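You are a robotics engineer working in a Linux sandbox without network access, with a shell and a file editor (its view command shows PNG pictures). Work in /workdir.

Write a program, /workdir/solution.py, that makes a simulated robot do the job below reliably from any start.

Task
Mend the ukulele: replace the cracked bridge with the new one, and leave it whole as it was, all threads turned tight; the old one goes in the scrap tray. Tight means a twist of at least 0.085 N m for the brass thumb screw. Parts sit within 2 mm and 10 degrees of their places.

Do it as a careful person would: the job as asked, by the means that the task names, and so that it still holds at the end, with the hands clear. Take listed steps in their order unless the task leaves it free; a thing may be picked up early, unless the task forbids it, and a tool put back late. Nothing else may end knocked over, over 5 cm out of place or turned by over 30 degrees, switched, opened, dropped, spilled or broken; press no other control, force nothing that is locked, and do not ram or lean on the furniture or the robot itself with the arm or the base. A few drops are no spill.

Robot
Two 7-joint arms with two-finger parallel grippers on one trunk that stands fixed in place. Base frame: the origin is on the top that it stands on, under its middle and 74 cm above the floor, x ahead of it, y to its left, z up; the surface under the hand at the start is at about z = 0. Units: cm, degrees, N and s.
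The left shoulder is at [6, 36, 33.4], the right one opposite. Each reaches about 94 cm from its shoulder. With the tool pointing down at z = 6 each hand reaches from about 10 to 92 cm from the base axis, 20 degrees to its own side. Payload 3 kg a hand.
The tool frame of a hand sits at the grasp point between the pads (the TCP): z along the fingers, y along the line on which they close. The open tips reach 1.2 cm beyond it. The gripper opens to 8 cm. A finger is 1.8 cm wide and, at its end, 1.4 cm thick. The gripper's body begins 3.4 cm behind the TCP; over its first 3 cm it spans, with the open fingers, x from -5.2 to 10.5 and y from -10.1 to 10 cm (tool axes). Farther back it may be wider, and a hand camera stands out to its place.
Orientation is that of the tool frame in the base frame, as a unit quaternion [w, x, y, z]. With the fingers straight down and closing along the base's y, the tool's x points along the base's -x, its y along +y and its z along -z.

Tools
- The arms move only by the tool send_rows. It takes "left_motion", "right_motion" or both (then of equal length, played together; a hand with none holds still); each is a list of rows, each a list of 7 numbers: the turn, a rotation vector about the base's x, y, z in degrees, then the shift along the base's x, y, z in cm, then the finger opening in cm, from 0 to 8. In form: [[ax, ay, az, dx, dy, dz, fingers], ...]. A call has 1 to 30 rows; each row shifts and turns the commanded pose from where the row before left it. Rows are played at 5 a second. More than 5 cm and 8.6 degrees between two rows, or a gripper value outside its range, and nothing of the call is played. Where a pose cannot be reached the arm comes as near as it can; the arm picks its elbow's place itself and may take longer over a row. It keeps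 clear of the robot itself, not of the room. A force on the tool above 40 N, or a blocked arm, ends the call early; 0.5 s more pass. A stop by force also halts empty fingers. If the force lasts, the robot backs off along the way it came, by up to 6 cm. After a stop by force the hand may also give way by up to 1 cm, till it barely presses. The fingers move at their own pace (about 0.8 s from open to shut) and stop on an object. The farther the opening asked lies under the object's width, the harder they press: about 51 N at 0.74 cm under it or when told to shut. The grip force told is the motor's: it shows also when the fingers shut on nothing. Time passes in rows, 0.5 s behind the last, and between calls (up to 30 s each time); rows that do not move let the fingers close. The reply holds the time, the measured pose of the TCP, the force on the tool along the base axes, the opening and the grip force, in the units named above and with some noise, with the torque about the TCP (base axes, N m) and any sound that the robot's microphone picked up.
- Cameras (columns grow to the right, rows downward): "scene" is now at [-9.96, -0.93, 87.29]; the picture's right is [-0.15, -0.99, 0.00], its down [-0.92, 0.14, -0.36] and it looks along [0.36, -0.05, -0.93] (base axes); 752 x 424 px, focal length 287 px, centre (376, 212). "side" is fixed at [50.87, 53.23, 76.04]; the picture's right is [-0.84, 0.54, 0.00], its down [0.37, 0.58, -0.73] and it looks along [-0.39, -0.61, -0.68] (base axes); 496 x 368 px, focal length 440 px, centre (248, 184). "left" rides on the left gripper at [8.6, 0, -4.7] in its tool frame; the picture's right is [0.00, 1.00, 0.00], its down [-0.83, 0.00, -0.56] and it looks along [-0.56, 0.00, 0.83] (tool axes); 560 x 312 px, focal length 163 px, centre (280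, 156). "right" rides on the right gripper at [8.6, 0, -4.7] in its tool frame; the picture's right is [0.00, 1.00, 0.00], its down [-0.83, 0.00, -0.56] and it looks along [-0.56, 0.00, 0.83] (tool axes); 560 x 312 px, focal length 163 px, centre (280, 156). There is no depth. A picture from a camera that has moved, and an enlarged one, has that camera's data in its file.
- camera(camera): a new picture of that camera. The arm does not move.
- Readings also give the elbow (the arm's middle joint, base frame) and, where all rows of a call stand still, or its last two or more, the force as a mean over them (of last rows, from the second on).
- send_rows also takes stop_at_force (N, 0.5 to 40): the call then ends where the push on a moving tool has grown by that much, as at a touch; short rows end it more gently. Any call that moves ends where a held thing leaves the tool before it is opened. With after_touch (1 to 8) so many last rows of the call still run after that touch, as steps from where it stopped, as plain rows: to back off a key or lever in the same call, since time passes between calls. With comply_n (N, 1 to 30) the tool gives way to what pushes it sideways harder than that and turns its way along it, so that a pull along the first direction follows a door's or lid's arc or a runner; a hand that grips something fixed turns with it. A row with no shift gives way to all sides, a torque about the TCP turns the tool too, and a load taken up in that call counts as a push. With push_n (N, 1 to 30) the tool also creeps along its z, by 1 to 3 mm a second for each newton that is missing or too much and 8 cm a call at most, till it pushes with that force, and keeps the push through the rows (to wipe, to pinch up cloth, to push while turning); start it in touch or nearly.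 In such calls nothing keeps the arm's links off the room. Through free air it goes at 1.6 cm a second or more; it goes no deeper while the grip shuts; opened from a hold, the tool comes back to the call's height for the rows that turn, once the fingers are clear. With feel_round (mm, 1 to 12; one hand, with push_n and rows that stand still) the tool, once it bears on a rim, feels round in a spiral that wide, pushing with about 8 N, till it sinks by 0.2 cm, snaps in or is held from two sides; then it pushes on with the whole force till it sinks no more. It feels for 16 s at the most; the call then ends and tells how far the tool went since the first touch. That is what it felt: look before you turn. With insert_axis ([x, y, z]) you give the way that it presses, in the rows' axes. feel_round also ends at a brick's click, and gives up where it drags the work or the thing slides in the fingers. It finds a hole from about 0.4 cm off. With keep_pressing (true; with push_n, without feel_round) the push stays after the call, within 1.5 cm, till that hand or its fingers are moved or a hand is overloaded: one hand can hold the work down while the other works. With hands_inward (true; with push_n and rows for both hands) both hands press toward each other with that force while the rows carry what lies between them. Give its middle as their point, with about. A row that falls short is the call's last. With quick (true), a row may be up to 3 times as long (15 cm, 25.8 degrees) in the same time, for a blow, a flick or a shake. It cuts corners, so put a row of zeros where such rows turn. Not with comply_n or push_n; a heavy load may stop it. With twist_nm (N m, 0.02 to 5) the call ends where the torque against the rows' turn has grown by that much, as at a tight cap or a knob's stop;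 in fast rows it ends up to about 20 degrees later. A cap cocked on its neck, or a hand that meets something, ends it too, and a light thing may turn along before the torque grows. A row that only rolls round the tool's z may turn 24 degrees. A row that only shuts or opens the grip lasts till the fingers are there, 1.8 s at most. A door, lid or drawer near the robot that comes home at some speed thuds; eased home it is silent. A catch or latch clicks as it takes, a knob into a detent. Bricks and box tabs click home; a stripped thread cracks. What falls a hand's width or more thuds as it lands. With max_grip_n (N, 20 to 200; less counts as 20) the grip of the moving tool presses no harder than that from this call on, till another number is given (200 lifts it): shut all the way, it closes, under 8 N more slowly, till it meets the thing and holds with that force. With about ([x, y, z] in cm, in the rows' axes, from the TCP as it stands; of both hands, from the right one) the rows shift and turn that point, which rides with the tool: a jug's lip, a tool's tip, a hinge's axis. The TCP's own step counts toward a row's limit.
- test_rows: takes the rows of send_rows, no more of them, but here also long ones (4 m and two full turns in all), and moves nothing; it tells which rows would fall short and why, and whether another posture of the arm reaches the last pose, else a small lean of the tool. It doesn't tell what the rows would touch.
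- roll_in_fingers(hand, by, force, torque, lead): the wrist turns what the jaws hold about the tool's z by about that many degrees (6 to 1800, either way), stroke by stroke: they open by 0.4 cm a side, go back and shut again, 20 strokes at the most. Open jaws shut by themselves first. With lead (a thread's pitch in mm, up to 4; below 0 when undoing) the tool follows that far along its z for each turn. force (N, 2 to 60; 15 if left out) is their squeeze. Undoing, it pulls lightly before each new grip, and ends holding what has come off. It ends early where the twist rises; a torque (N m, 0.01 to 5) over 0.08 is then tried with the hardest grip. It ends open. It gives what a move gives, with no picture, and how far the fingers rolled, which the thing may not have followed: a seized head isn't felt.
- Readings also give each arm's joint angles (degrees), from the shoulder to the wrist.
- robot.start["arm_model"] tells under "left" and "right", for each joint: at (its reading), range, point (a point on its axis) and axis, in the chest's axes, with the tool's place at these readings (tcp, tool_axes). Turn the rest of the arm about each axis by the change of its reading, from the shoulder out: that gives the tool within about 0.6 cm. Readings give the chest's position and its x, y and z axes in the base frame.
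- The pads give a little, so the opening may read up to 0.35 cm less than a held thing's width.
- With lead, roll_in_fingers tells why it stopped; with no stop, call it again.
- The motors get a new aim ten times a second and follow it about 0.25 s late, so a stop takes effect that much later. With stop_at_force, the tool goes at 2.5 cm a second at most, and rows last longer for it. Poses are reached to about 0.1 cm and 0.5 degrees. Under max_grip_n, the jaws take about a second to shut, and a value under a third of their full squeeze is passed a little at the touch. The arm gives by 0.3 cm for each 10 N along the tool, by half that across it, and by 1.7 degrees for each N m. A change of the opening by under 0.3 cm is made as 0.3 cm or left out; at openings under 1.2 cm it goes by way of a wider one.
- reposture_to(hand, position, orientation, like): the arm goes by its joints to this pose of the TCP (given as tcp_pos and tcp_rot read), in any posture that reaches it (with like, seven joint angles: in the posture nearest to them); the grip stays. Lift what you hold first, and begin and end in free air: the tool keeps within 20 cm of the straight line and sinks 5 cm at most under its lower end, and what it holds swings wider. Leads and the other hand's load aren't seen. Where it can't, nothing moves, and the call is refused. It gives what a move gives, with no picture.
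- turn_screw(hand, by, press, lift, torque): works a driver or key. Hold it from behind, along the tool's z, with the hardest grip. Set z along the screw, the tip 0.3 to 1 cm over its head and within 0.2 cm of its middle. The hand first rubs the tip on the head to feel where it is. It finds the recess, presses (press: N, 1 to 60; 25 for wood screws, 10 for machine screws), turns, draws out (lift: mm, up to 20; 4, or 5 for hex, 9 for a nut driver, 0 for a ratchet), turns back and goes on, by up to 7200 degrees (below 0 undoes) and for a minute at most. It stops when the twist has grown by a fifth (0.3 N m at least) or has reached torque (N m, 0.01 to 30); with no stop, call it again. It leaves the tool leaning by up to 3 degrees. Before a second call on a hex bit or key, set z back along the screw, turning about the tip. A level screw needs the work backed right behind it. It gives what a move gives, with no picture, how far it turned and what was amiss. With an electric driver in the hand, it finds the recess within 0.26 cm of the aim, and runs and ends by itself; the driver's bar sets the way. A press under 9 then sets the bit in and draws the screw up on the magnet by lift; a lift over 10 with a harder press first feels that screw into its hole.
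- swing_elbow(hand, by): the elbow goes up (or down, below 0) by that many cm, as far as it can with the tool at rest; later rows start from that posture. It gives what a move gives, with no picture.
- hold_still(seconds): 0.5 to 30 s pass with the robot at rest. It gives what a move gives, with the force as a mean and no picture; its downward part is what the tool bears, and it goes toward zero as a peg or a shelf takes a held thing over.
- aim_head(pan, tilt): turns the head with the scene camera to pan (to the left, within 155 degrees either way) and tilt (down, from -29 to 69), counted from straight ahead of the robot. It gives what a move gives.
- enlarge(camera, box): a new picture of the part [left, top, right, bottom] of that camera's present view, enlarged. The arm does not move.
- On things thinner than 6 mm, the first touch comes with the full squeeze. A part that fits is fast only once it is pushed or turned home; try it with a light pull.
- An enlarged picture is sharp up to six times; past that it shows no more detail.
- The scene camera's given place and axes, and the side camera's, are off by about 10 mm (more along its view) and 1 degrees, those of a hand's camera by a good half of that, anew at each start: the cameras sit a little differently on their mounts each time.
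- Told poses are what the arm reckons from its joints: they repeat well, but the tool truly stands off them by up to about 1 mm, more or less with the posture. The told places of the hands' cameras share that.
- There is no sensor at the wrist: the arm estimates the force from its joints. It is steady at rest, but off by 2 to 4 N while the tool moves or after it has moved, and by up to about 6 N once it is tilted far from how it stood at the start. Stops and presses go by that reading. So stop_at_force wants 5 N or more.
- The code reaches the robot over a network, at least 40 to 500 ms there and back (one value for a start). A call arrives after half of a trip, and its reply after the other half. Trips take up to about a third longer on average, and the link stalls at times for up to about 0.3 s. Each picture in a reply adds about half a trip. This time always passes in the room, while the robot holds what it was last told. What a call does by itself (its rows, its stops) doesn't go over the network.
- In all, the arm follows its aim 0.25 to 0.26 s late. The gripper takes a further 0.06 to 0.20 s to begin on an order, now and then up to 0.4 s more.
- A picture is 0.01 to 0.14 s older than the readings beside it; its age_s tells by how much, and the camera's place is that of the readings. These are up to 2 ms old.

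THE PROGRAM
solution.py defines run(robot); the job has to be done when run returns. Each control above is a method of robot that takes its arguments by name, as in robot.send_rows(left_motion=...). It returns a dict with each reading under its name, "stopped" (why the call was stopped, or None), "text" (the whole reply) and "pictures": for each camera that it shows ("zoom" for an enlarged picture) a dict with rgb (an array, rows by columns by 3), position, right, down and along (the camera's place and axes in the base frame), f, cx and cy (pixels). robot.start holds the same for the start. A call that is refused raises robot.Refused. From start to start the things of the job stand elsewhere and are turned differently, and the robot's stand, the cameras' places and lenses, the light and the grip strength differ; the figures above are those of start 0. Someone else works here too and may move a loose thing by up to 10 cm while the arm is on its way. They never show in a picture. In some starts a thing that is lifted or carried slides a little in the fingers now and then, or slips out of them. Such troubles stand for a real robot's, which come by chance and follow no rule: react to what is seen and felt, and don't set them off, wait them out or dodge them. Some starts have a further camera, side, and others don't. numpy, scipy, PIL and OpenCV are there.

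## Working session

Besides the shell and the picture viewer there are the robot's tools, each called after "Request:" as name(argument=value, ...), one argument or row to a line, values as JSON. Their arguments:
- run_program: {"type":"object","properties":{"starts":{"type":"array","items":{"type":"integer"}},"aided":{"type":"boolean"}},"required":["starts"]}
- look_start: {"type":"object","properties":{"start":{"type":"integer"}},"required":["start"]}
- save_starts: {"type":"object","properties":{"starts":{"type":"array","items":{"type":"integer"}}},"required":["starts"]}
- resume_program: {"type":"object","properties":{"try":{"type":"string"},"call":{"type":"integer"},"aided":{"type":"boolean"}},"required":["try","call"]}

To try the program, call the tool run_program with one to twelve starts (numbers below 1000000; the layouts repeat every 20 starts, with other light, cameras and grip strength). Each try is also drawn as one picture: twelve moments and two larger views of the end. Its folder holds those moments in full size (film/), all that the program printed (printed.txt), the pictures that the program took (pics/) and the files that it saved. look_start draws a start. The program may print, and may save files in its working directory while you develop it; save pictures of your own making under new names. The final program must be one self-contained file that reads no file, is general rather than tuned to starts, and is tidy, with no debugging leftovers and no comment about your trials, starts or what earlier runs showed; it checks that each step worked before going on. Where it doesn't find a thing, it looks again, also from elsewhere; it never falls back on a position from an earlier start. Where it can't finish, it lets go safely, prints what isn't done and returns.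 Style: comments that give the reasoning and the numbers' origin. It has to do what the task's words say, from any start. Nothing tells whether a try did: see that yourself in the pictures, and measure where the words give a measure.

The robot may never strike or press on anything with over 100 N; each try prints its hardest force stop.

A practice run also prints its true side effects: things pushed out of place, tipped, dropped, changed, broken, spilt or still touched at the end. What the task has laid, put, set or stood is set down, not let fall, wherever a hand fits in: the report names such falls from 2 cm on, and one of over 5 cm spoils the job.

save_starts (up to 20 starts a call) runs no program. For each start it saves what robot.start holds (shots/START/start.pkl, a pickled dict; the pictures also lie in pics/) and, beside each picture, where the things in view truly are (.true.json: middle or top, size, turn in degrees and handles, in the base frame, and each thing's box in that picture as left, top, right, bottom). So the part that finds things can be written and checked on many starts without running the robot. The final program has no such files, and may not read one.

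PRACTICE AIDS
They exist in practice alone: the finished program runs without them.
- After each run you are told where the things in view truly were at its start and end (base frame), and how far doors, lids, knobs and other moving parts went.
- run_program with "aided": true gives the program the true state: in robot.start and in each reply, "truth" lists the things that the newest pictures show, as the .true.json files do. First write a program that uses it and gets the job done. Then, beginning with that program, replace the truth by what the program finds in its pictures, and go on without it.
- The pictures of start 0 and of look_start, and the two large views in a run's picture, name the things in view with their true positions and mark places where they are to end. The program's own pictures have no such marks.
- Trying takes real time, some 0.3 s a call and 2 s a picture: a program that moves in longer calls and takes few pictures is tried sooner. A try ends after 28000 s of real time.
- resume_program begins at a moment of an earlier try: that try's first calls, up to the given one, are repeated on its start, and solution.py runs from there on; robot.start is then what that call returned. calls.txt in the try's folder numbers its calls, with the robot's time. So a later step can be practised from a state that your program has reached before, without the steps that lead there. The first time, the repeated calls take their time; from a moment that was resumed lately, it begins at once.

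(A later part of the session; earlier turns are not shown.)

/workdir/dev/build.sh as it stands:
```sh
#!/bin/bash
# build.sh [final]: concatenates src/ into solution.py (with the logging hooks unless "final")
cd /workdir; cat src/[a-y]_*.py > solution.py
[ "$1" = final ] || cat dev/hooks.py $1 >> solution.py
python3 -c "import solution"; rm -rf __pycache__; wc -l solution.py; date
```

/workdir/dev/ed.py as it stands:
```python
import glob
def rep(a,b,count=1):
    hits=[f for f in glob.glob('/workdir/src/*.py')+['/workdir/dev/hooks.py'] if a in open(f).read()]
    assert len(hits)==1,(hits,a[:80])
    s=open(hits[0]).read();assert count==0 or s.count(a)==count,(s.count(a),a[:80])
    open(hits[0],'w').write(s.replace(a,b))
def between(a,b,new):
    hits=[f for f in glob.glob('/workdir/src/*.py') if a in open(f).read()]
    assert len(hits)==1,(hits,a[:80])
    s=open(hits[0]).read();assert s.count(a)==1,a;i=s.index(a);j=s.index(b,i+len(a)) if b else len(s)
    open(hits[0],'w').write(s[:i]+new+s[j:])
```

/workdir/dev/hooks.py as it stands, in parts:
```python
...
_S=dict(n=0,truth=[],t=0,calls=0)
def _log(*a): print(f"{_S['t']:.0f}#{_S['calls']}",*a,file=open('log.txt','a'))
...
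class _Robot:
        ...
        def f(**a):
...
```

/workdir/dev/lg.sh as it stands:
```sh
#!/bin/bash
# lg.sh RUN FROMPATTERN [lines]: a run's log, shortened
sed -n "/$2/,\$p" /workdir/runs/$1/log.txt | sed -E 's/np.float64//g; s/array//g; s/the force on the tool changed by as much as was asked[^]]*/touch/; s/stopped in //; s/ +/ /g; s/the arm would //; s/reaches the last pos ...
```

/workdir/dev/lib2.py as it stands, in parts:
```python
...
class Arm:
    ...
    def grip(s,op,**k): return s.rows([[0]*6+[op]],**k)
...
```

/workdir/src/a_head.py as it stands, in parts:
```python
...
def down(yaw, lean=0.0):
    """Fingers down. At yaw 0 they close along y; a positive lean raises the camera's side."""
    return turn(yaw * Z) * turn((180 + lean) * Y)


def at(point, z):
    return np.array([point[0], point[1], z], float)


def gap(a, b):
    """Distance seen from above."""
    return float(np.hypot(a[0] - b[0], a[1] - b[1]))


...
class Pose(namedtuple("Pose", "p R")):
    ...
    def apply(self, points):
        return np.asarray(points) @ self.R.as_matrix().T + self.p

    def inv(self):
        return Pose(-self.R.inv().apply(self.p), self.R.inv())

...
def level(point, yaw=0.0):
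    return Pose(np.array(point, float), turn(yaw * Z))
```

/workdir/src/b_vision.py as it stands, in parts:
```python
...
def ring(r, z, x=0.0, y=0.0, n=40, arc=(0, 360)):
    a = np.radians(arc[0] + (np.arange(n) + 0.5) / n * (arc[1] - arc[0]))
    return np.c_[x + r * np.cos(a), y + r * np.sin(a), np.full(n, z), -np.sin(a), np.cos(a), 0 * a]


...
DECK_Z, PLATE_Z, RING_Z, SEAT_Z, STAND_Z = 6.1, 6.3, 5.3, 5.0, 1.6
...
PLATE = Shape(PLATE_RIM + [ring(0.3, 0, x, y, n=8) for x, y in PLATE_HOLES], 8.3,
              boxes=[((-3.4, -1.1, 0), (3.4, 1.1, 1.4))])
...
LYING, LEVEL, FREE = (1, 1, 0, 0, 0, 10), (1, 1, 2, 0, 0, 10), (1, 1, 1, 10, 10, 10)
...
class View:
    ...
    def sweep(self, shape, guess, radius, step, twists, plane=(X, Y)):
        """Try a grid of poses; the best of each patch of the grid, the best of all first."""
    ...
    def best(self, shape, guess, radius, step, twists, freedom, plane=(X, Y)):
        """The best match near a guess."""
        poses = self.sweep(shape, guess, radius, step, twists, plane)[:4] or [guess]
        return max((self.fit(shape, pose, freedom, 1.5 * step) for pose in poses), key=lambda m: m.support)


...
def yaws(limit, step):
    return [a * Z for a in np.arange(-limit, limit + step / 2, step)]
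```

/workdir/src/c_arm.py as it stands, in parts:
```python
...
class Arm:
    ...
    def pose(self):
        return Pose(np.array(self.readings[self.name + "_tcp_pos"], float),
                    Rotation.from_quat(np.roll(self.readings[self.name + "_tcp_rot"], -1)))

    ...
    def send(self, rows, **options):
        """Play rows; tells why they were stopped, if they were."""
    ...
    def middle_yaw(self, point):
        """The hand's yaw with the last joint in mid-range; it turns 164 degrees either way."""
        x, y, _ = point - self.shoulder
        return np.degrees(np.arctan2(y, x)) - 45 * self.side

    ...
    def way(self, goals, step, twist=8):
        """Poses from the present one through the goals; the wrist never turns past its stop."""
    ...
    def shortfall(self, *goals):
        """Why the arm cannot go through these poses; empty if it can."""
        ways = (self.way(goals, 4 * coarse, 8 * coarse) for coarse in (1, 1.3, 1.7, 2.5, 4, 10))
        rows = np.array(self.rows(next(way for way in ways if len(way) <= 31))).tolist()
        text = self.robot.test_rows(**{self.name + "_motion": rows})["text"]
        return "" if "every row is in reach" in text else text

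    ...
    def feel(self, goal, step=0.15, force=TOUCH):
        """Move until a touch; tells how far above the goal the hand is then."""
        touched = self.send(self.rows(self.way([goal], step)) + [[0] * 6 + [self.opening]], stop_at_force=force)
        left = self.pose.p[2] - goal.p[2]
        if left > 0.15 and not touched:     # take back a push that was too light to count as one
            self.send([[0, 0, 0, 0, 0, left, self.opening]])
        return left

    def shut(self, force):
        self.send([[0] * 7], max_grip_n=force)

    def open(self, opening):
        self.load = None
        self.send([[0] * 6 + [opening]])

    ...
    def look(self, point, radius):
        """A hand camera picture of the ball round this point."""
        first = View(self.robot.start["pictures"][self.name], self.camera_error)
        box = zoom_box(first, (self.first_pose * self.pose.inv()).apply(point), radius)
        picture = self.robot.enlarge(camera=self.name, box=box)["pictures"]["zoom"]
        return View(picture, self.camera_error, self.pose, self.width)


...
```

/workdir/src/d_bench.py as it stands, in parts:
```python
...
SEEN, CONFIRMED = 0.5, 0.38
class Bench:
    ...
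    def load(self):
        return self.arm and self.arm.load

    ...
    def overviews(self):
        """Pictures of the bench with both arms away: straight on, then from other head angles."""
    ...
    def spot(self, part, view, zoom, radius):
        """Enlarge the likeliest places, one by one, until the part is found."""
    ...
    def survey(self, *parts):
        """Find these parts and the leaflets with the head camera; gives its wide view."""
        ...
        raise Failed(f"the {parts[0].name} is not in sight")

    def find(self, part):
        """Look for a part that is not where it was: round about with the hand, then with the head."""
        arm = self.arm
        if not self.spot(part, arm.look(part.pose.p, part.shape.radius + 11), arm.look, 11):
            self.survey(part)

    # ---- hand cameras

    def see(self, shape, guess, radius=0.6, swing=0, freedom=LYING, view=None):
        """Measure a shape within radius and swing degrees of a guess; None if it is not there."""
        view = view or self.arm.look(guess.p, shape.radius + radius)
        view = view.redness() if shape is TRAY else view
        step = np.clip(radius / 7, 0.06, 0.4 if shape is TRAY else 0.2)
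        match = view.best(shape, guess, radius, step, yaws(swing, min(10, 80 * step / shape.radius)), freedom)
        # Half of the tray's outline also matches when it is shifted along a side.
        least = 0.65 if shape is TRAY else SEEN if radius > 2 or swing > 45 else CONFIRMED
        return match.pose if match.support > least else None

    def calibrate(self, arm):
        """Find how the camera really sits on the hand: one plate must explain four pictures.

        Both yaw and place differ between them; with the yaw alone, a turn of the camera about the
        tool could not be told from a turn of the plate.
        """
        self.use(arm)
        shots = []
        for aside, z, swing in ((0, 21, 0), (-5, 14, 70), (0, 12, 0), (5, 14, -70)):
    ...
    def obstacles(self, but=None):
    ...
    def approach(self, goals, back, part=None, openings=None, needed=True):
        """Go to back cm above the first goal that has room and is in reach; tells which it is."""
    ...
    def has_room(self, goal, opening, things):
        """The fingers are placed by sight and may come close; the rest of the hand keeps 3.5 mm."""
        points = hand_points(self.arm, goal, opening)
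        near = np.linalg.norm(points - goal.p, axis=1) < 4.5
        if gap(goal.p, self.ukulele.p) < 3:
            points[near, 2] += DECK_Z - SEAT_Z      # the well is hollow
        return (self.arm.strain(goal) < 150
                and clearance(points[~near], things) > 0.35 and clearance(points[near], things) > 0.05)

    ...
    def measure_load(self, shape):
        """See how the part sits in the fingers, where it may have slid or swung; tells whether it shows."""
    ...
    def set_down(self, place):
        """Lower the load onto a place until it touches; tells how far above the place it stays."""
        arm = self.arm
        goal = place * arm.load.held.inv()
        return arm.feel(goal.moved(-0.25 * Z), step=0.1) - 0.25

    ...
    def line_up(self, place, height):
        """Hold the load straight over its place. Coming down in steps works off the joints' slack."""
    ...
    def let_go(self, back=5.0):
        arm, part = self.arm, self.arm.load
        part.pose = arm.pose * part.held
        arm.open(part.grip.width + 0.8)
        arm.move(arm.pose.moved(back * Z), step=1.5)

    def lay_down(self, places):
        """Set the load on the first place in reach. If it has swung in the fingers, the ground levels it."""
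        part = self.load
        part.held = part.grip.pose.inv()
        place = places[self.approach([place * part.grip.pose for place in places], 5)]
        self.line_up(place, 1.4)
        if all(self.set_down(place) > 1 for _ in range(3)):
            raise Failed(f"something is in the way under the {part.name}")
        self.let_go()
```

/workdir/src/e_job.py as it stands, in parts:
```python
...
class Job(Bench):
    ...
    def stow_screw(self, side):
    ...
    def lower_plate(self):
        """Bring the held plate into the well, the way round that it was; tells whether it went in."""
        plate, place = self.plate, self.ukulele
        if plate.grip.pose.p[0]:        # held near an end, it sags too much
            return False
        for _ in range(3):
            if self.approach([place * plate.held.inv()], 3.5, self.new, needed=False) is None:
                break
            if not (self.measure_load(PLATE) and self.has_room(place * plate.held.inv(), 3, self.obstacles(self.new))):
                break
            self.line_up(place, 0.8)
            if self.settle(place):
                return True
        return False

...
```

View /workdir/runs/026_start112/film.png

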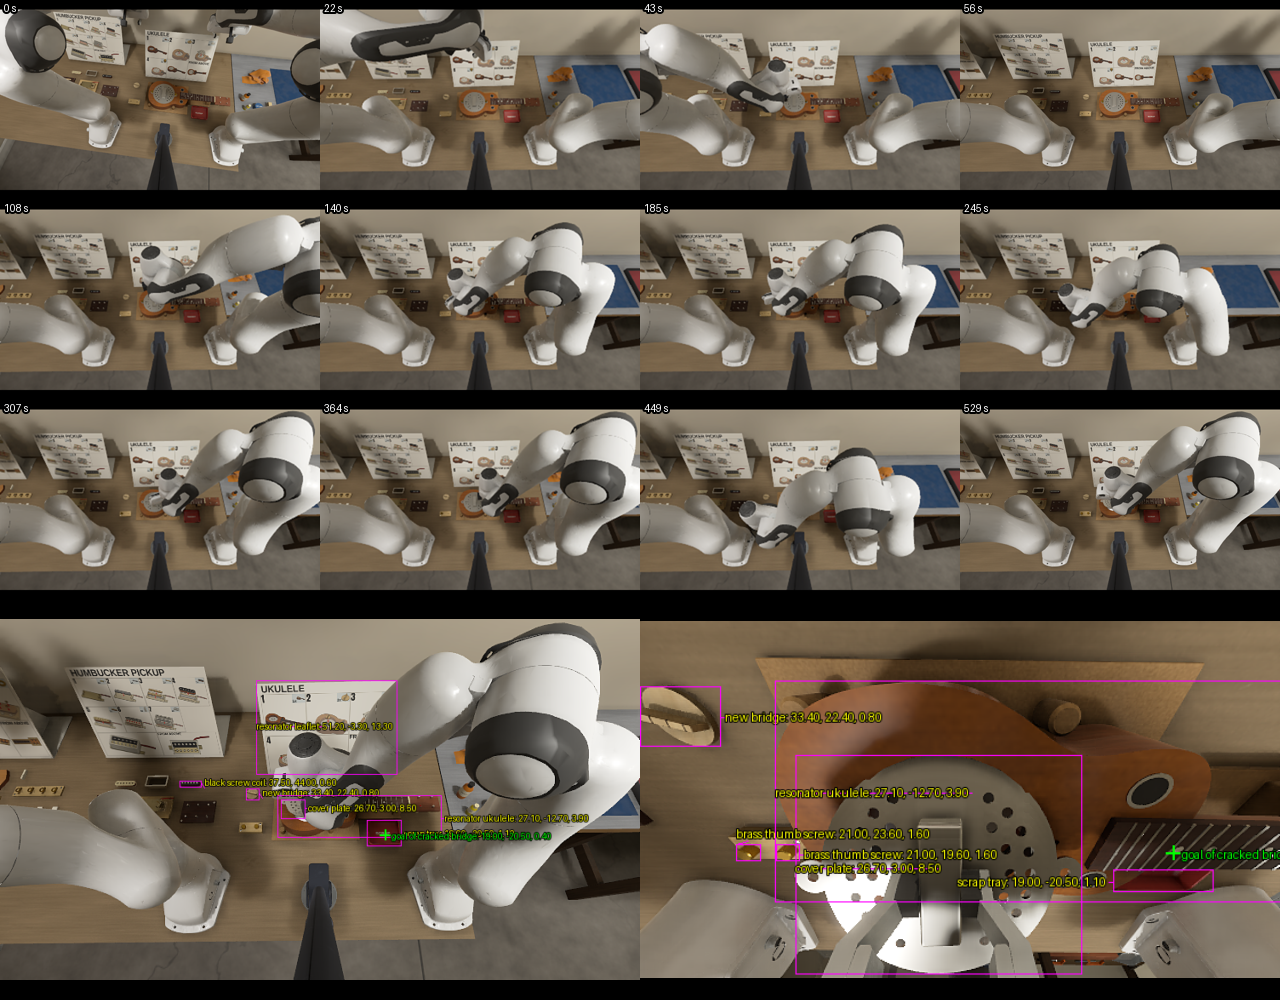

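```bash
cd /workdir; ls runs/026_start112/film; dev/lg.sh 026_start112 "STEP get the hands" 14; grep resting runs/026_start112/log.txt runs/026_start113/log.txt
```

```text
00_0s.png
01_22s.png
02_43s.png
03_56s.png
04_108s.png
05_140s.png
06_185s.png
07_245s.png
08_307s.png
09_364s.png
10_449s.png
11_529s.png
488#183 #### STEP get the hands clear
492#185 approach (0, 'right', ([27.04, 3.02, 12.78]), ([180., -0., 0., 0.]), [61, 5, 1, 148, 0, 27, -118])
494#186 ! send_rows ['row 8 (right hand): touch] [26.92, 3.02, 10.11] [-3.5, -0.7, 0.9] 2.15
495#187 ! send_rows ['row 3 (right hand): touch] [26.9, 3.0, 10.08] [-2.9, -0.8, -0.8] 2.15
497#188 ! send_rows ['row 3 (right hand): touch] [26.91, 3.03, 10.05] [-2.3, 0.4, -1.1] 2.15
498#189 ! send_rows ['row 2 (right hand): touch] [26.87, 3.05, 9.97] [-1.9, -0.2, -0.1] 2.15
498#189 line_up [-0.09 0.07 2.17]
499#190 ! send_rows ['row 2 (right hand): touch] [26.87, 3.05, 9.98] [-3.1, -0.8, 1.5] 2.15
499#190 set_down ((2.18), '[26.88 3.06 8.48] y-0.1 t0.5')
501#191 ! send_rows ['row 4 (right hand): touch] [26.86, 3.01, 9.95] [-3.3, -1.6, 2.3] 2.15
501#191 set_down ((2.15), '[26.87 3.02 8.45] y-0.1 t0.5')
502#192 ! send_rows ['row 4 (right hand): touch] [26.87, 2.98, 9.94] [-2.9, -0.7, 1.7] 2.15
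502#192 set_down ((2.14), '[26.88 3. 8.44] y0.0 t0.9')
502#192 XXXX Failed('something is in the way under the cover plate') ['stand_back', 'lay_down']
runs/026_start112/log.txt:400#147    resting_places (170, ['[11.02 20.42  0.8 ] y-65.0 t0.0', '[11.02 19.42  0.8 ] y-65.0 t0.0', '[10.02 19.42  0.8 ] y-65.0 t0.0'])
runs/026_start113/log.txt:363#144    resting_places (176, ['[11.02 19.5   0.8 ] y-65.0 t0.0', '[10.02 19.5   0.8 ] y-65.0 t0.0', '[10.02 18.5   0.8 ] y-65.0 t0.0'])
```

```bash
cd /workdir/dev && cat > e3.py <<'E'
from ed import *
rep('''        if left > 0.15 and not touched:     # take''','''        if 0.15 < left < 0.5 and not touched:       # take''')
between('''    def lay_down(''',None,'''    def lay_down(self, places):
        """Set the load on the first place in reach. If it has swung in the fingers, the hand leans to
        level it; where there is no room for that, it is pressed flat in a slack grip.
        """
        arm, part = self.arm, self.load
        place = places[self.approach([place * part.grip.pose for place in places], 5)]
        if not (self.measure_load(part.shape) and self.can_place(place)):
            part.held = part.grip.pose.inv()
        self.line_up(place, 1.4)
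        if self.set_down(place) > 0.5:
            arm.shut(20)
            arm.feel(place * part.held.inv(), force=20)
        self.let_go()

    def can_place(self, place, but=None):
        goal = place * self.load.held.inv()
        return self.has_room(goal, self.arm.width + 0.8, self.obstacles(but)) and not self.arm.shortfall(goal)


''')
rep('''            if not (self.measure_load(PLATE) and self.has_room(place * plate.held.inv(), 3, self.obstacles(self.new))):''',
'''            if not (self.measure_load(PLATE) and self.can_place(place, but=self.new)):''')
rep('''        if gap(goal.p, self.ukulele.p) < 3:
            points[near, 2] += DECK_Z - SEAT_Z      # the well is hollow
''','''        points[np.linalg.norm((points - self.ukulele.p)[:, :2], axis=1) < 5.8, 2] += 2      # the well is hollow
''')
between('''    def find(self, part):''','''    # ---- hand cameras''','''    def find(self, part):
        """Look for a part that is not where it was: round about with the hand, then with the head."""
        arm = self.arm
        if not self.spot(part, arm.look(part.pose.p, part.shape.radius + 11), arm.look, 11):
            self.survey(part)

    def find_fallen(self, part):
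        """A fallen part may lie askew, hidden from one side, and at any height up to the ukulele's deck."""
        arm, middle = self.arm, at(part.pose.p, 3)
        for swing in (0, 110, -110):
            self.approach([Pose(at(middle, z), down(arm.middle_yaw(middle) + swing * k))
                           for z in (19, 24) for k in (1, 0.7, 0.4)], 0, openings=[8.0], needed=False)
            view, matches = arm.look(middle, part.shape.radius + 10), []
            for ground in (0, 2, 4, SEAT_Z, DECK_Z):
                for guess in view.sweep(part.rough, level(at(middle, ground + part.foot)), 9, 0.25, part.turns)[:2]:
                    close = arm.look(guess.p, part.shape.radius + 1.5)
                    tilts = [0 * Z, *ring(15, 0, n=6)[:, :3], *ring(30, 0, n=12)[:, :3]]
                    rim = close.best(part.rough, guess, 1.0, 0.15, tilts, FREE).pose
                    matches.append(close.best(part.shape, rim, 0.5, 0.1, rim.R.apply(yaws(90, 3)), FREE))
            pose, support, *_ = max(matches, key=lambda m: m.support)
            if support > SEEN:
                part.pose = pose * level(0 * Z, 180 * (abs((part.pose.inv() * pose).yaw) > 90))
                return
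        self.survey(part)

''')
E
python3 e3.py; cat > drop.py <<'E'
# simulated slip-outs: opens the fingers at a random row of a carry
import random as _rd, os as _os
_D=dict(plan={},done=set(),step='')
_att3=Job.attempt
def _att4(j,name,step):
    _D['step']=name;return _att3(j,name,step)
Job.attempt=_att4
_mv=Arm.move
def _mv2(s,*goals,step=4.0):
    name=_D['step']
    if s.load and len(goals)>2 and name not in _D['done'] and name in _D['plan']:
        _D['done'].add(name);rows=s.rows(s.way(goals,step))+[[0]*7]*2;k=int(_D['plan'][name]*(len(rows)-2))
        w=s.width+1.3
        rows=[list(r) for r in rows[:k+2]]
        for r in rows[max(0,k-1):]: r[6]=w
        load,s.load=s.load,None;s.send(rows);s.load=load;_log('SIMDROP',name,k,s.pose.p)
        s.send([[0]*7])
    return _mv(s,*goals,step=step)
Arm.move=_mv2
E
cat > x_screwdrop.py <<'E'
_D['plan']={'put the tail screw in the stand':_rd.random()}
def _steps(j,f=Job.steps):
    def go():
        try: j.stow_screw(1)
        except Failed: pass
        arm=j.arm;middle=at(j.screws[1].pose.p,3);out=[]
        for swing in (0,110,-110):
            j.approach([Pose(at(middle, z), down(arm.middle_yaw(middle) + swing * k)) for z in (19, 24) for k in (1, 0.7, 0.4)], 0, openings=[8.0], needed=False)
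            v=arm.look(middle,12);out.append(dict(picture=v.picture,error=arm.camera_error,tool=(v.tool.p,v.tool.R.as_quat()),truth=_S['truth'],middle=middle))
            _log('SCREWS',[(t['centre'],t.get('yaw'),t.get('tilt')) for t in _S['truth'] if 'thumb' in t['name']])
        _pk.dump(out,open('fall.pkl','wb'))
        next(j.overviews())
    return f(j)[:5]+[('put the tail screw in the stand',go)]
Job.steps=_steps
E
cd ..; dev/build.sh "dev/drop.py dev/x_screwdrop.py"
```

```text
1503 solution.py
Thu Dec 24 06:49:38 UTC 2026
```

Request:
run_program(
  starts=[120,121,123,125,127,129,131,132],
  aided=true,
)

```text
start 120: the program crashed; ended at 229 s after 78 calls; force stops 0; side effects: none; picture: runs/027_start120/film.png
truly, at the start (base frame, cm): new bridge middle [32.1, 17.3, 0.8], turned -45.0 degrees; cover plate middle [22.0, -2.0, 6.6], turned -90.0 degrees; brass thumb screw middle [22.0, 5.3, 6.2], turned -90.0 degrees; brass thumb screw middle [22.0, -9.3, 6.2], turned -90.0 degrees; cracked bridge middle [22.0, -2.0, 5.8], turned -90.0 degrees; scrap tray top [14.0, -25.5, 0.4], turned 90.0 degrees; resonator leaflet middle [50.5, -17.6, 13.3], turned -95.0 degrees; polish bottle middle [27.5, -53.5, 4.1], turned -90.0 degrees; resonator ukulele middle [22.0, -17.7, 3.9], turned -90.0 degrees
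truly, at the end (base frame, cm): new bridge middle [32.1, 17.3, 0.8], turned -45.0 degrees; cover plate middle [22.0, -2.0, 6.6], turned -90.0 degrees; brass thumb screw middle [22.0, 5.3, 6.7], turned -174.0 degrees; brass thumb screw middle [22.0, -9.3, 6.2], turned -90.0 degrees; cracked bridge middle [22.0, -2.0, 5.8], turned -90.0 degrees; scrap tray top [14.0, -25.5, 0.4], turned 90.0 degrees; resonator ukulele middle [22.0, -17.7, 3.9], turned -90.0 degrees; black screw coil middle [32.5, 39.0, 0.6], turned -90.0 degrees; pickup base plate middle [24.1, 48.7, 2.4], turned -90.0 degrees; scrap tray middle [14.0, -25.5, 1.1], turned -90.0 degrees; open nickel cover middle [33.0, 50.0, 0.9], turned -90.0 degrees; resonator leaflet middle [50.5, -17.6, 13.3], turned -95.0 degrees
Traceback (most recent call last):
  File "solution.py", line 1470, in run
    _run(r)
    ~~~~^^^
  File "solution.py", line 1370, in run
    if not job.attempt(name, step):
           ~~~~~~~~~~~^^^^^^^^^^^^
  File "solution.py", line 1476, in _att4
    _D['step']=name;return _att3(j,name,step)
                           ~~~~~^^^^^^^^^^^^^
  File "solution.py", line 1458, in _att2
    return _att(j,name,step2)
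  File "solution.py", line 1041, in attempt
    step()
    ~~~~^^
  File "solution.py", line 1454, in step2
    try: step()
         ~~~~^^
  File "solution.py", line 1497, in go
    j.approach([Pose(at(middle, z), down(arm.middle_yaw(middle) + swing * k)) for z in (19, 24) for k in (1, 0.7, 0.4)], 0, openings=[8.0], needed=False)
    ~~~~~~~~~~^^^^^^^^^^^^^^^^^^^^^^^^^^^^^^^^^^^^^^^^^^^^^^^^^^^^^^^^^^^^^^^^^^^^^^^^^^^^^^^^^^^^^^^^^^^^^^^^^^^^^^^^^^^^^^^^^^^^^^^^^^^^^^^^^^^^^^^^^^^
  File "solution.py", line 1413, in g
    r=f(s,*a,**k)
  File "solution.py", line 864, in approach
    roomy = list(islice((i for i, goal in enumerate(goals) if self.has_room(goal, openings[i], things)), 80))
  File "solution.py", line 864, in <genexpr>
    roomy = list(islice((i for i, goal in enumerate(goals) if self.has_room(goal, openings[i], things)), 80))
                                                                                  ~~~~~~~~^^^
IndexError: list index out of range

start 121: the program crashed; ended at 216 s after 79 calls; force stops 0; side effects: none; picture: runs/027_start121/film.png
truly, at the start (base frame, cm): new bridge middle [42.0, 22.9, 0.8], turned -127.0 degrees; cover plate middle [32.0, -2.0, 6.6], turned -90.0 degrees; brass thumb screw middle [32.0, 5.3, 6.2], turned -90.0 degrees; brass thumb screw middle [32.0, -9.3, 6.2], turned -90.0 degrees; cracked bridge middle [32.0, -2.0, 5.8], turned -90.0 degrees; scrap tray top [24.0, -25.5, 0.4], turned 90.0 degrees; resonator leaflet middle [60.8, -18.1, 13.3], turned -88.0 degrees; polish bottle middle [37.5, -53.5, 4.1], turned -90.0 degrees; black screw coil middle [42.5, 39.0, 0.6], turned -90.0 degrees; scrap tray middle [24.0, -25.5, 1.1], turned -90.0 degrees; resonator ukulele middle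 [32.0, -17.7, 3.9], turned -90.0 degrees; oil vial middle [31.0, -54.5, 3.0], turned -90.0 degrees; pickup leaflet middle [62.9, 50.0, 13.3], turned -90.0 degrees; duster middle [53.9, -64.3, 2.5], its own corners [[55.1, -54.6, 0.1], [50.9, -63.3, 0.1], [53.8, -70.9, 0.1], [52.7, -60.4, 4.2]], 16% lying open; open nickel cover middle [43.0, 50.0, 0.9], turned -90.0 degrees; blue wax tin middle [32.5, -62.0, 1.5], turned -90.0 degrees
truly, at the end (base frame, cm): new bridge middle [42.0, 22.9, 0.8], turned -127.0 degrees; cover plate middle [32.0, -2.0, 6.6], turned -90.0 degrees; brass thumb screw middle [22.2, 27.1, 0.7], turned 21.0 degrees; brass thumb screw middle [32.0, -9.3, 6.2], turned -90.0 degrees; cracked bridge middle [32.0, -1.9, 5.8], turned -90.0 degrees; scrap tray top [24.0, -25.5, 0.4], turned 90.0 degrees; resonator ukulele middle [32.1, -17.7, 3.9], turned -90.0 degrees; black screw coil middle [42.5, 39.0, 0.6], turned -90.0 degrees; pickup base plate middle [34.1, 48.7, 2.4], turned -90.0 degrees; open nickel cover middle [43.0, 50.0, 0.9], turned -90.0 degrees; scrap tray middle [24.0, -25.5, 1.1], turned -90.0 degrees
Traceback (most recent call last):
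  File "solution.py", line 1470, in run
    _run(r)
    ~~~~^^^
  File "solution.py", line 1370, in run
    if not job.attempt(name, step):
           ~~~~~~~~~~~^^^^^^^^^^^^
  File "solution.py", line 1476, in _att4
    _D['step']=name;return _att3(j,name,step)
                           ~~~~~^^^^^^^^^^^^^
  File "solution.py", line 1458, in _att2
    return _att(j,name,step2)
  File "solution.py", line 1041, in attempt
    step()
    ~~~~^^
  File "solution.py", line 1454, in step2
    try: step()
         ~~~~^^
  File "solution.py", line 1497, in go
    j.approach([Pose(at(middle, z), down(arm.middle_yaw(middle) + swing * k)) for z in (19, 24) for k in (1, 0.7, 0.4)], 0, openings=[8.0], needed=False)
    ~~~~~~~~~~^^^^^^^^^^^^^^^^^^^^^^^^^^^^^^^^^^^^^^^^^^^^^^^^^^^^^^^^^^^^^^^^^^^^^^^^^^^^^^^^^^^^^^^^^^^^^^^^^^^^^^^^^^^^^^^^^^^^^^^^^^^^^^^^^^^^^^^^^^^
  File "solution.py", line 1413, in g
    r=f(s,*a,**k)
  File "solution.py", line 864, in approach
    roomy = list(islice((i for i, goal in enumerate(goals) if self.has_room(goal, openings[i], things)), 80))
  File "solution.py", line 864, in <genexpr>
    roomy = list(islice((i for i, goal in enumerate(goals) if self.has_room(goal, openings[i], things)), 80))
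                                                                                  ~~~~~~~~^^^
IndexError: list index out of range

start 123: the program crashed; ended at 211 s after 79 calls; force stops 0; side effects: none; picture: runs/027_start123/film.png
truly, at the start (base frame, cm): new bridge middle [27.7, 20.9, 0.8], turned 159.0 degrees; cover plate middle [22.0, 3.0, 6.6], turned -90.0 degrees; brass thumb screw middle [22.0, 10.3, 6.2], turned -90.0 degrees; brass thumb screw middle [22.0, -4.3, 6.2], turned -90.0 degrees; scrap tray top [14.0, -20.5, 0.4], turned 90.0 degrees; resonator leaflet middle [46.0, 6.8, 13.3], turned -95.0 degrees; pickup leaflet middle [52.9, 55.0, 13.3], turned -90.0 degrees; black screw coil middle [32.5, 44.0, 0.6], turned -90.0 degrees; resonator ukulele middle [22.0, -12.7, 3.9], turned -90.0 degrees
truly, at the end (base frame, cm): new bridge middle [27.8, 21.0, 0.8], turned 161.0 degrees; cover plate middle [22.0, 3.0, 6.6], turned -90.0 degrees; brass thumb screw middle [25.6, 18.3, 0.7], turned 96.0 degrees; brass thumb screw middle [22.0, -4.3, 6.2], turned -90.0 degrees; scrap tray top [14.0, -20.5, 0.4], turned 90.0 degrees; resonator ukulele middle [22.1, -12.7, 3.9], turned -90.0 degrees; black screw coil middle [32.5, 44.0, 0.6], turned -90.0 degrees; pickup base plate middle [24.1, 53.7, 2.4], turned -90.0 degrees; resonator leaflet middle [46.0, 6.8, 13.3], turned -95.0 degrees; open nickel cover middle [33.0, 55.0, 0.9], turned -90.0 degrees
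Traceback (most recent call last):
  File "solution.py", line 1470, in run
    _run(r)
    ~~~~^^^
  File "solution.py", line 1370, in run
    if not job.attempt(name, step):
           ~~~~~~~~~~~^^^^^^^^^^^^
  File "solution.py", line 1476, in _att4
    _D['step']=name;return _att3(j,name,step)
                           ~~~~~^^^^^^^^^^^^^
  File "solution.py", line 1458, in _att2
    return _att(j,name,step2)
  File "solution.py", line 1041, in attempt
    step()
    ~~~~^^
  File "solution.py", line 1454, in step2
    try: step()
         ~~~~^^
  File "solution.py", line 1497, in go
    j.approach([Pose(at(middle, z), down(arm.middle_yaw(middle) + swing * k)) for z in (19, 24) for k in (1, 0.7, 0.4)], 0, openings=[8.0], needed=False)
    ~~~~~~~~~~^^^^^^^^^^^^^^^^^^^^^^^^^^^^^^^^^^^^^^^^^^^^^^^^^^^^^^^^^^^^^^^^^^^^^^^^^^^^^^^^^^^^^^^^^^^^^^^^^^^^^^^^^^^^^^^^^^^^^^^^^^^^^^^^^^^^^^^^^^^
  File "solution.py", line 1413, in g
    r=f(s,*a,**k)
  File "solution.py", line 864, in approach
    roomy = list(islice((i for i, goal in enumerate(goals) if self.has_room(goal, openings[i], things)), 80))
  File "solution.py", line 864, in <genexpr>
    roomy = list(islice((i for i, goal in enumerate(goals) if self.has_room(goal, openings[i], things)), 80))
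                                                                                  ~~~~~~~~^^^
IndexError: list index out of range

start 125: the program crashed; ended at 205 s after 77 calls; force stops 0; side effects: none; picture: runs/027_start125/film.png
truly, at the start (base frame, cm): new bridge middle [35.9, 13.6, 0.8], turned -12.0 degrees; cover plate middle [22.0, -2.0, 6.6], turned -90.0 degrees; brass thumb screw middle [22.0, 5.3, 6.2], turned -90.0 degrees; brass thumb screw middle [22.0, -9.3, 6.2], turned -90.0 degrees; cracked bridge middle [22.0, -2.0, 5.8], turned -90.0 degrees; scrap tray top [14.0, -25.5, 0.4], turned 90.0 degrees; resonator leaflet middle [45.0, -17.3, 13.3], turned -87.0 degrees; duster middle [43.9, -64.3, 2.5], its own corners [[45.1, -54.6, 0.1], [40.9, -63.3, 0.1], [43.8, -70.9, 0.1], [42.7, -60.4, 4.2]], 16% lying open; polish bottle middle [27.5, -53.5, 4.1], turned -90.0 degrees; pickup leaflet middle [52.9, 50.0, 13.3], turned -90.0 degrees
truly, at the end (base frame, cm): new bridge middle [35.9, 13.6, 0.8], turned -12.0 degrees; cover plate middle [22.0, -2.0, 6.6], turned -90.0 degrees; brass thumb screw middle [37.5, 22.5, 0.7], turned 21.0 degrees; brass thumb screw middle [22.0, -9.3, 6.2], turned -90.0 degrees; cracked bridge middle [21.9, -2.0, 5.8], turned -90.0 degrees; scrap tray top [14.0, -25.5, 0.4], turned 90.0 degrees; resonator ukulele middle [22.0, -17.7, 3.9], turned -90.0 degrees; black screw coil middle [32.5, 39.0, 0.6], turned -90.0 degrees; pickup base plate middle [24.1, 48.7, 2.4], turned -90.0 degrees; open nickel cover middle [33.0, 50.0, 0.9], turned -90.0 degrees
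Traceback (most recent call last):
  File "solution.py", line 1470, in run
    _run(r)
    ~~~~^^^
  File "solution.py", line 1370, in run
    if not job.attempt(name, step):
           ~~~~~~~~~~~^^^^^^^^^^^^
  File "solution.py", line 1476, in _att4
    _D['step']=name;return _att3(j,name,step)
                           ~~~~~^^^^^^^^^^^^^
  File "solution.py", line 1458, in _att2
    return _att(j,name,step2)
  File "solution.py", line 1041, in attempt
    step()
    ~~~~^^
  File "solution.py", line 1454, in step2
    try: step()
         ~~~~^^
  File "solution.py", line 1497, in go
    j.approach([Pose(at(middle, z), down(arm.middle_yaw(middle) + swing * k)) for z in (19, 24) for k in (1, 0.7, 0.4)], 0, openings=[8.0], needed=False)
    ~~~~~~~~~~^^^^^^^^^^^^^^^^^^^^^^^^^^^^^^^^^^^^^^^^^^^^^^^^^^^^^^^^^^^^^^^^^^^^^^^^^^^^^^^^^^^^^^^^^^^^^^^^^^^^^^^^^^^^^^^^^^^^^^^^^^^^^^^^^^^^^^^^^^^
  File "solution.py", line 1413, in g
    r=f(s,*a,**k)
  File "solution.py", line 864, in approach
    roomy = list(islice((i for i, goal in enumerate(goals) if self.has_room(goal, openings[i], things)), 80))
  File "solution.py", line 864, in <genexpr>
    roomy = list(islice((i for i, goal in enumerate(goals) if self.has_room(goal, openings[i], things)), 80))
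                                                                                  ~~~~~~~~^^^
IndexError: list index out of range

start 127: the program crashed; ended at 202 s after 78 calls; force stops 0; side effects: none; picture: runs/027_start127/film.png
truly, at the start (base frame, cm): new bridge middle [31.2, 20.3, 0.8], turned 81.0 degrees; cover plate middle [22.0, -2.0, 6.6], turned -90.0 degrees; brass thumb screw middle [22.0, 5.3, 6.2], turned -90.0 degrees; brass thumb screw middle [22.0, -9.3, 6.2], turned -90.0 degrees; cracked bridge middle [22.0, -2.0, 5.8], turned -90.0 degrees; scrap tray top [14.0, -25.5, 0.4], turned 90.0 degrees; resonator leaflet middle [47.6, -11.0, 13.3], turned -79.0 degrees; resonator ukulele middle [22.0, -17.7, 3.9], turned -90.0 degrees
truly, at the end (base frame, cm): new bridge middle [31.2, 20.3, 0.8], turned 81.0 degrees; cover plate middle [22.0, -2.0, 6.6], turned -90.0 degrees; brass thumb screw middle [24.3, 23.8, 0.7], turned -122.0 degrees; brass thumb screw middle [22.0, -9.3, 6.2], turned -90.0 degrees; cracked bridge middle [22.0, -2.0, 5.8], turned -90.0 degrees; scrap tray top [14.0, -25.5, 0.4], turned 90.0 degrees; resonator ukulele middle [22.1, -17.7, 3.9], turned -90.0 degrees; black screw coil middle [32.5, 39.0, 0.6], turned -90.0 degrees; pickup base plate middle [24.1, 48.7, 2.4], turned -90.0 degrees; open nickel cover middle [33.0, 50.0, 0.9], turned -90.0 degrees; resonator leaflet middle [47.6, -11.0, 13.3], turned -79.0 degrees
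Traceback (most recent call last):
  File "solution.py", line 1470, in run
    _run(r)
    ~~~~^^^
  File "solution.py", line 1370, in run
    if not job.attempt(name, step):
           ~~~~~~~~~~~^^^^^^^^^^^^
  File "solution.py", line 1476, in _att4
    _D['step']=name;return _att3(j,name,step)
                           ~~~~~^^^^^^^^^^^^^
  File "solution.py", line 1458, in _att2
    return _att(j,name,step2)
  File "solution.py", line 1041, in attempt
    step()
    ~~~~^^
  File "solution.py", line 1454, in step2
    try: step()
         ~~~~^^
  File "solution.py", line 1497, in go
    j.approach([Pose(at(middle, z), down(arm.middle_yaw(middle) + swing * k)) for z in (19, 24) for k in (1, 0.7, 0.4)], 0, openings=[8.0], needed=False)
    ~~~~~~~~~~^^^^^^^^^^^^^^^^^^^^^^^^^^^^^^^^^^^^^^^^^^^^^^^^^^^^^^^^^^^^^^^^^^^^^^^^^^^^^^^^^^^^^^^^^^^^^^^^^^^^^^^^^^^^^^^^^^^^^^^^^^^^^^^^^^^^^^^^^^^
  File "solution.py", line 1413, in g
    r=f(s,*a,**k)
  File "solution.py", line 864, in approach
    roomy = list(islice((i for i, goal in enumerate(goals) if self.has_room(goal, openings[i], things)), 80))
  File "solution.py", line 864, in <genexpr>
    roomy = list(islice((i for i, goal in enumerate(goals) if self.has_room(goal, openings[i], things)), 80))
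                                                                                  ~~~~~~~~^^^
IndexError: list index out of range

start 129: the program crashed; ended at 213 s after 78 calls; force stops 0; side effects: none; picture: runs/027_start129/film.png
truly, at the start (base frame, cm): new bridge middle [29.3, 23.1, 0.8], turned -155.0 degrees; cover plate middle [27.0, -2.0, 6.6], turned -90.0 degrees; brass thumb screw middle [27.0, 5.3, 6.2], turned -90.0 degrees; brass thumb screw middle [27.0, -9.3, 6.2], turned -90.0 degrees; cracked bridge middle [27.0, -2.0, 5.8], turned -90.0 degrees; scrap tray top [19.0, -25.5, 0.4], turned 90.0 degrees; resonator leaflet middle [54.8, 0.1, 13.3], turned -83.0 degrees; polish bottle middle [32.5, -53.5, 4.1], turned -90.0 degrees; duster middle [48.9, -64.3, 2.5], its own corners [[50.1, -54.6, 0.1], [45.9, -63.3, 0.1], [48.8, -70.9, 0.1], [47.7, -60.4, 4.2]], 16% lying open; pickup leaflet middle [57.9, 50.0, 13.3], turned -90.0 degrees
truly, at the end (base frame, cm): new bridge middle [29.3, 23.1, 0.8], turned -155.0 degrees; cover plate middle [27.0, -2.0, 6.6], turned -90.0 degrees; brass thumb screw middle [27.0, 5.3, 6.7], turned 114.0 degrees; brass thumb screw middle [27.0, -9.3, 6.2], turned -90.0 degrees; cracked bridge middle [27.0, -1.9, 5.8], turned -90.0 degrees; scrap tray top [19.0, -25.5, 0.4], turned 90.0 degrees; resonator ukulele middle [27.1, -17.7, 3.9], turned -90.0 degrees; resonator leaflet middle [54.8, 0.1, 13.3], turned -83.0 degrees; black screw coil middle [37.5, 39.0, 0.6], turned -90.0 degrees; scrap tray middle [19.0, -25.5, 1.1], turned -90.0 degrees; pickup base plate middle [29.1, 48.7, 2.4], turned -90.0 degrees; open nickel cover middle [38.0, 50.0, 0.9], turned -90.0 degrees
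Traceback (most recent call last):
  File "solution.py", line 1470, in run
    _run(r)
    ~~~~^^^
  File "solution.py", line 1370, in run
    if not job.attempt(name, step):
           ~~~~~~~~~~~^^^^^^^^^^^^
  File "solution.py", line 1476, in _att4
    _D['step']=name;return _att3(j,name,step)
                           ~~~~~^^^^^^^^^^^^^
  File "solution.py", line 1458, in _att2
    return _att(j,name,step2)
  File "solution.py", line 1041, in attempt
    step()
    ~~~~^^
  File "solution.py", line 1454, in step2
    try: step()
         ~~~~^^
  File "solution.py", line 1497, in go
    j.approach([Pose(at(middle, z), down(arm.middle_yaw(middle) + swing * k)) for z in (19, 24) for k in (1, 0.7, 0.4)], 0, openings=[8.0], needed=False)
    ~~~~~~~~~~^^^^^^^^^^^^^^^^^^^^^^^^^^^^^^^^^^^^^^^^^^^^^^^^^^^^^^^^^^^^^^^^^^^^^^^^^^^^^^^^^^^^^^^^^^^^^^^^^^^^^^^^^^^^^^^^^^^^^^^^^^^^^^^^^^^^^^^^^^^
  File "solution.py", line 1413, in g
    r=f(s,*a,**k)
  File "solution.py", line 864, in approach
    roomy = list(islice((i for i, goal in enumerate(goals) if self.has_room(goal, openings[i], things)), 80))
  File "solution.py", line 864, in <genexpr>
    roomy = list(islice((i for i, goal in enumerate(goals) if self.has_room(goal, openings[i], things)), 80))
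                                                                                  ~~~~~~~~^^^
IndexError: list index out of range

start 131: the program crashed; ended at 218 s after 78 calls; force stops 0; side effects: none; picture: runs/027_start131/film.png
truly, at the start (base frame, cm): new bridge middle [42.0, 17.2, 0.8], turned 131.0 degrees; cover plate middle [27.0, 3.0, 6.6], turned -90.0 degrees; brass thumb screw middle [27.0, 10.3, 6.2], turned -90.0 degrees; brass thumb screw middle [27.0, -4.3, 6.2], turned -90.0 degrees; cracked bridge middle [27.0, 3.0, 5.8], turned -90.0 degrees; scrap tray top [19.0, -20.5, 0.4], turned 90.0 degrees; resonator leaflet middle [48.3, -10.5, 13.3], turned -92.0 degrees; black screw coil middle [37.5, 44.0, 0.6], turned -90.0 degrees; pickup leaflet middle [57.8, 55.0, 13.3], turned -90.0 degrees
truly, at the end (base frame, cm): new bridge middle [42.0, 17.2, 0.8], turned 131.0 degrees; cover plate middle [26.9, 3.0, 6.6], turned -90.0 degrees; brass thumb screw middle [16.9, 25.5, 0.7], turned -144.0 degrees; brass thumb screw middle [27.0, -4.2, 6.2], turned -90.0 degrees; cracked bridge middle [26.9, 3.1, 5.8], turned -90.0 degrees; scrap tray top [19.0, -20.5, 0.4], turned 90.0 degrees; pole slug middle [29.0, 36.1, 1.0], turned -90.0 degrees; resonator ukulele middle [27.1, -12.6, 3.9], turned -90.0 degrees; black screw coil middle [37.5, 44.0, 0.6], turned -90.0 degrees; pickup base plate middle [29.0, 53.7, 2.4], turned -90.0 degrees; open nickel cover middle [38.0, 55.0, 0.9], turned -90.0 degrees; resonator leaflet middle [48.3, -10.5, 13.3], turned -92.0 degrees; scrap tray middle [19.0, -20.5, 1.1], turned -90.0 degrees
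Traceback (most recent call last):
  File "solution.py", line 1470, in run
    _run(r)
    ~~~~^^^
  File "solution.py", line 1370, in run
    if not job.attempt(name, step):
           ~~~~~~~~~~~^^^^^^^^^^^^
  File "solution.py", line 1476, in _att4
    _D['step']=name;return _att3(j,name,step)
                           ~~~~~^^^^^^^^^^^^^
  File "solution.py", line 1458, in _att2
    return _att(j,name,step2)
  File "solution.py", line 1041, in attempt
    step()
    ~~~~^^
  File "solution.py", line 1454, in step2
    try: step()
         ~~~~^^
  File "solution.py", line 1497, in go
    j.approach([Pose(at(middle, z), down(arm.middle_yaw(middle) + swing * k)) for z in (19, 24) for k in (1, 0.7, 0.4)], 0, openings=[8.0], needed=False)
    ~~~~~~~~~~^^^^^^^^^^^^^^^^^^^^^^^^^^^^^^^^^^^^^^^^^^^^^^^^^^^^^^^^^^^^^^^^^^^^^^^^^^^^^^^^^^^^^^^^^^^^^^^^^^^^^^^^^^^^^^^^^^^^^^^^^^^^^^^^^^^^^^^^^^^
  File "solution.py", line 1413, in g
    r=f(s,*a,**k)
  File "solution.py", line 864, in approach
    roomy = list(islice((i for i, goal in enumerate(goals) if self.has_room(goal, openings[i], things)), 80))
  File "solution.py", line 864, in <genexpr>
    roomy = list(islice((i for i, goal in enumerate(goals) if self.has_room(goal, openings[i], things)), 80))
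                                                                                  ~~~~~~~~^^^
IndexError: list index out of range

start 132: the program crashed; ended at 206 s after 77 calls; force stops 0; side effects: none; picture: runs/027_start132/film.png
truly, at the start (base frame, cm): new bridge middle [33.4, 22.4, 0.8], turned -15.0 degrees; cover plate middle [27.0, 3.0, 6.6], turned -90.0 degrees; brass thumb screw middle [27.0, 10.3, 6.2], turned -90.0 degrees; brass thumb screw middle [27.0, -4.3, 6.2], turned -90.0 degrees; cracked bridge middle [27.0, 3.0, 5.8], turned -90.0 degrees; scrap tray top [19.0, -20.5, 0.4], turned 90.0 degrees; resonator leaflet middle [51.2, -3.3, 13.3], turned -89.0 degrees; pickup leaflet middle [57.9, 55.0, 13.3], turned -90.0 degrees; black screw coil middle [37.5, 44.0, 0.6], turned -90.0 degrees; open nickel cover middle [38.0, 55.0, 0.9], turned -90.0 degrees
truly, at the end (base frame, cm): new bridge middle [33.4, 22.4, 0.8], turned -15.0 degrees; cover plate middle [27.0, 3.0, 6.6], turned -90.0 degrees; brass thumb screw middle [24.4, 20.7, 0.7], turned -13.0 degrees; brass thumb screw middle [27.0, -4.3, 6.2], turned -90.0 degrees; cracked bridge middle [27.0, 3.0, 5.8], turned -90.0 degrees; scrap tray top [19.0, -20.5, 0.4], turned 90.0 degrees; resonator ukulele middle [27.0, -12.7, 3.9], turned -90.0 degrees; black screw coil middle [37.5, 44.0, 0.6], turned -90.0 degrees; pickup base plate middle [29.1, 53.7, 2.4], turned -90.0 degrees; open nickel cover middle [38.0, 55.0, 0.9], turned -90.0 degrees; resonator leaflet middle [51.2, -3.3, 13.3], turned -89.0 degrees
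Traceback (most recent call last):
  File "solution.py", line 1470, in run
    _run(r)
    ~~~~^^^
  File "solution.py", line 1370, in run
    if not job.attempt(name, step):
           ~~~~~~~~~~~^^^^^^^^^^^^
  File "solution.py", line 1476, in _att4
    _D['step']=name;return _att3(j,name,step)
                           ~~~~~^^^^^^^^^^^^^
  File "solution.py", line 1458, in _att2
    return _att(j,name,step2)
  File "solution.py", line 1041, in attempt
    step()
    ~~~~^^
  File "solution.py", line 1454, in step2
    try: step()
         ~~~~^^
  File "solution.py", line 1497, in go
    j.approach([Pose(at(middle, z), down(arm.middle_yaw(middle) + swing * k)) for z in (19, 24) for k in (1, 0.7, 0.4)], 0, openings=[8.0], needed=False)
    ~~~~~~~~~~^^^^^^^^^^^^^^^^^^^^^^^^^^^^^^^^^^^^^^^^^^^^^^^^^^^^^^^^^^^^^^^^^^^^^^^^^^^^^^^^^^^^^^^^^^^^^^^^^^^^^^^^^^^^^^^^^^^^^^^^^^^^^^^^^^^^^^^^^^^
  File "solution.py", line 1413, in g
    r=f(s,*a,**k)
  File "solution.py", line 864, in approach
    roomy = list(islice((i for i, goal in enumerate(goals) if self.has_room(goal, openings[i], things)), 80))
  File "solution.py", line 864, in <genexpr>
    roomy = list(islice((i for i, goal in enumerate(goals) if self.has_room(goal, openings[i], things)), 80))
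                                                                                  ~~~~~~~~^^^
IndexError: list index out of range
```

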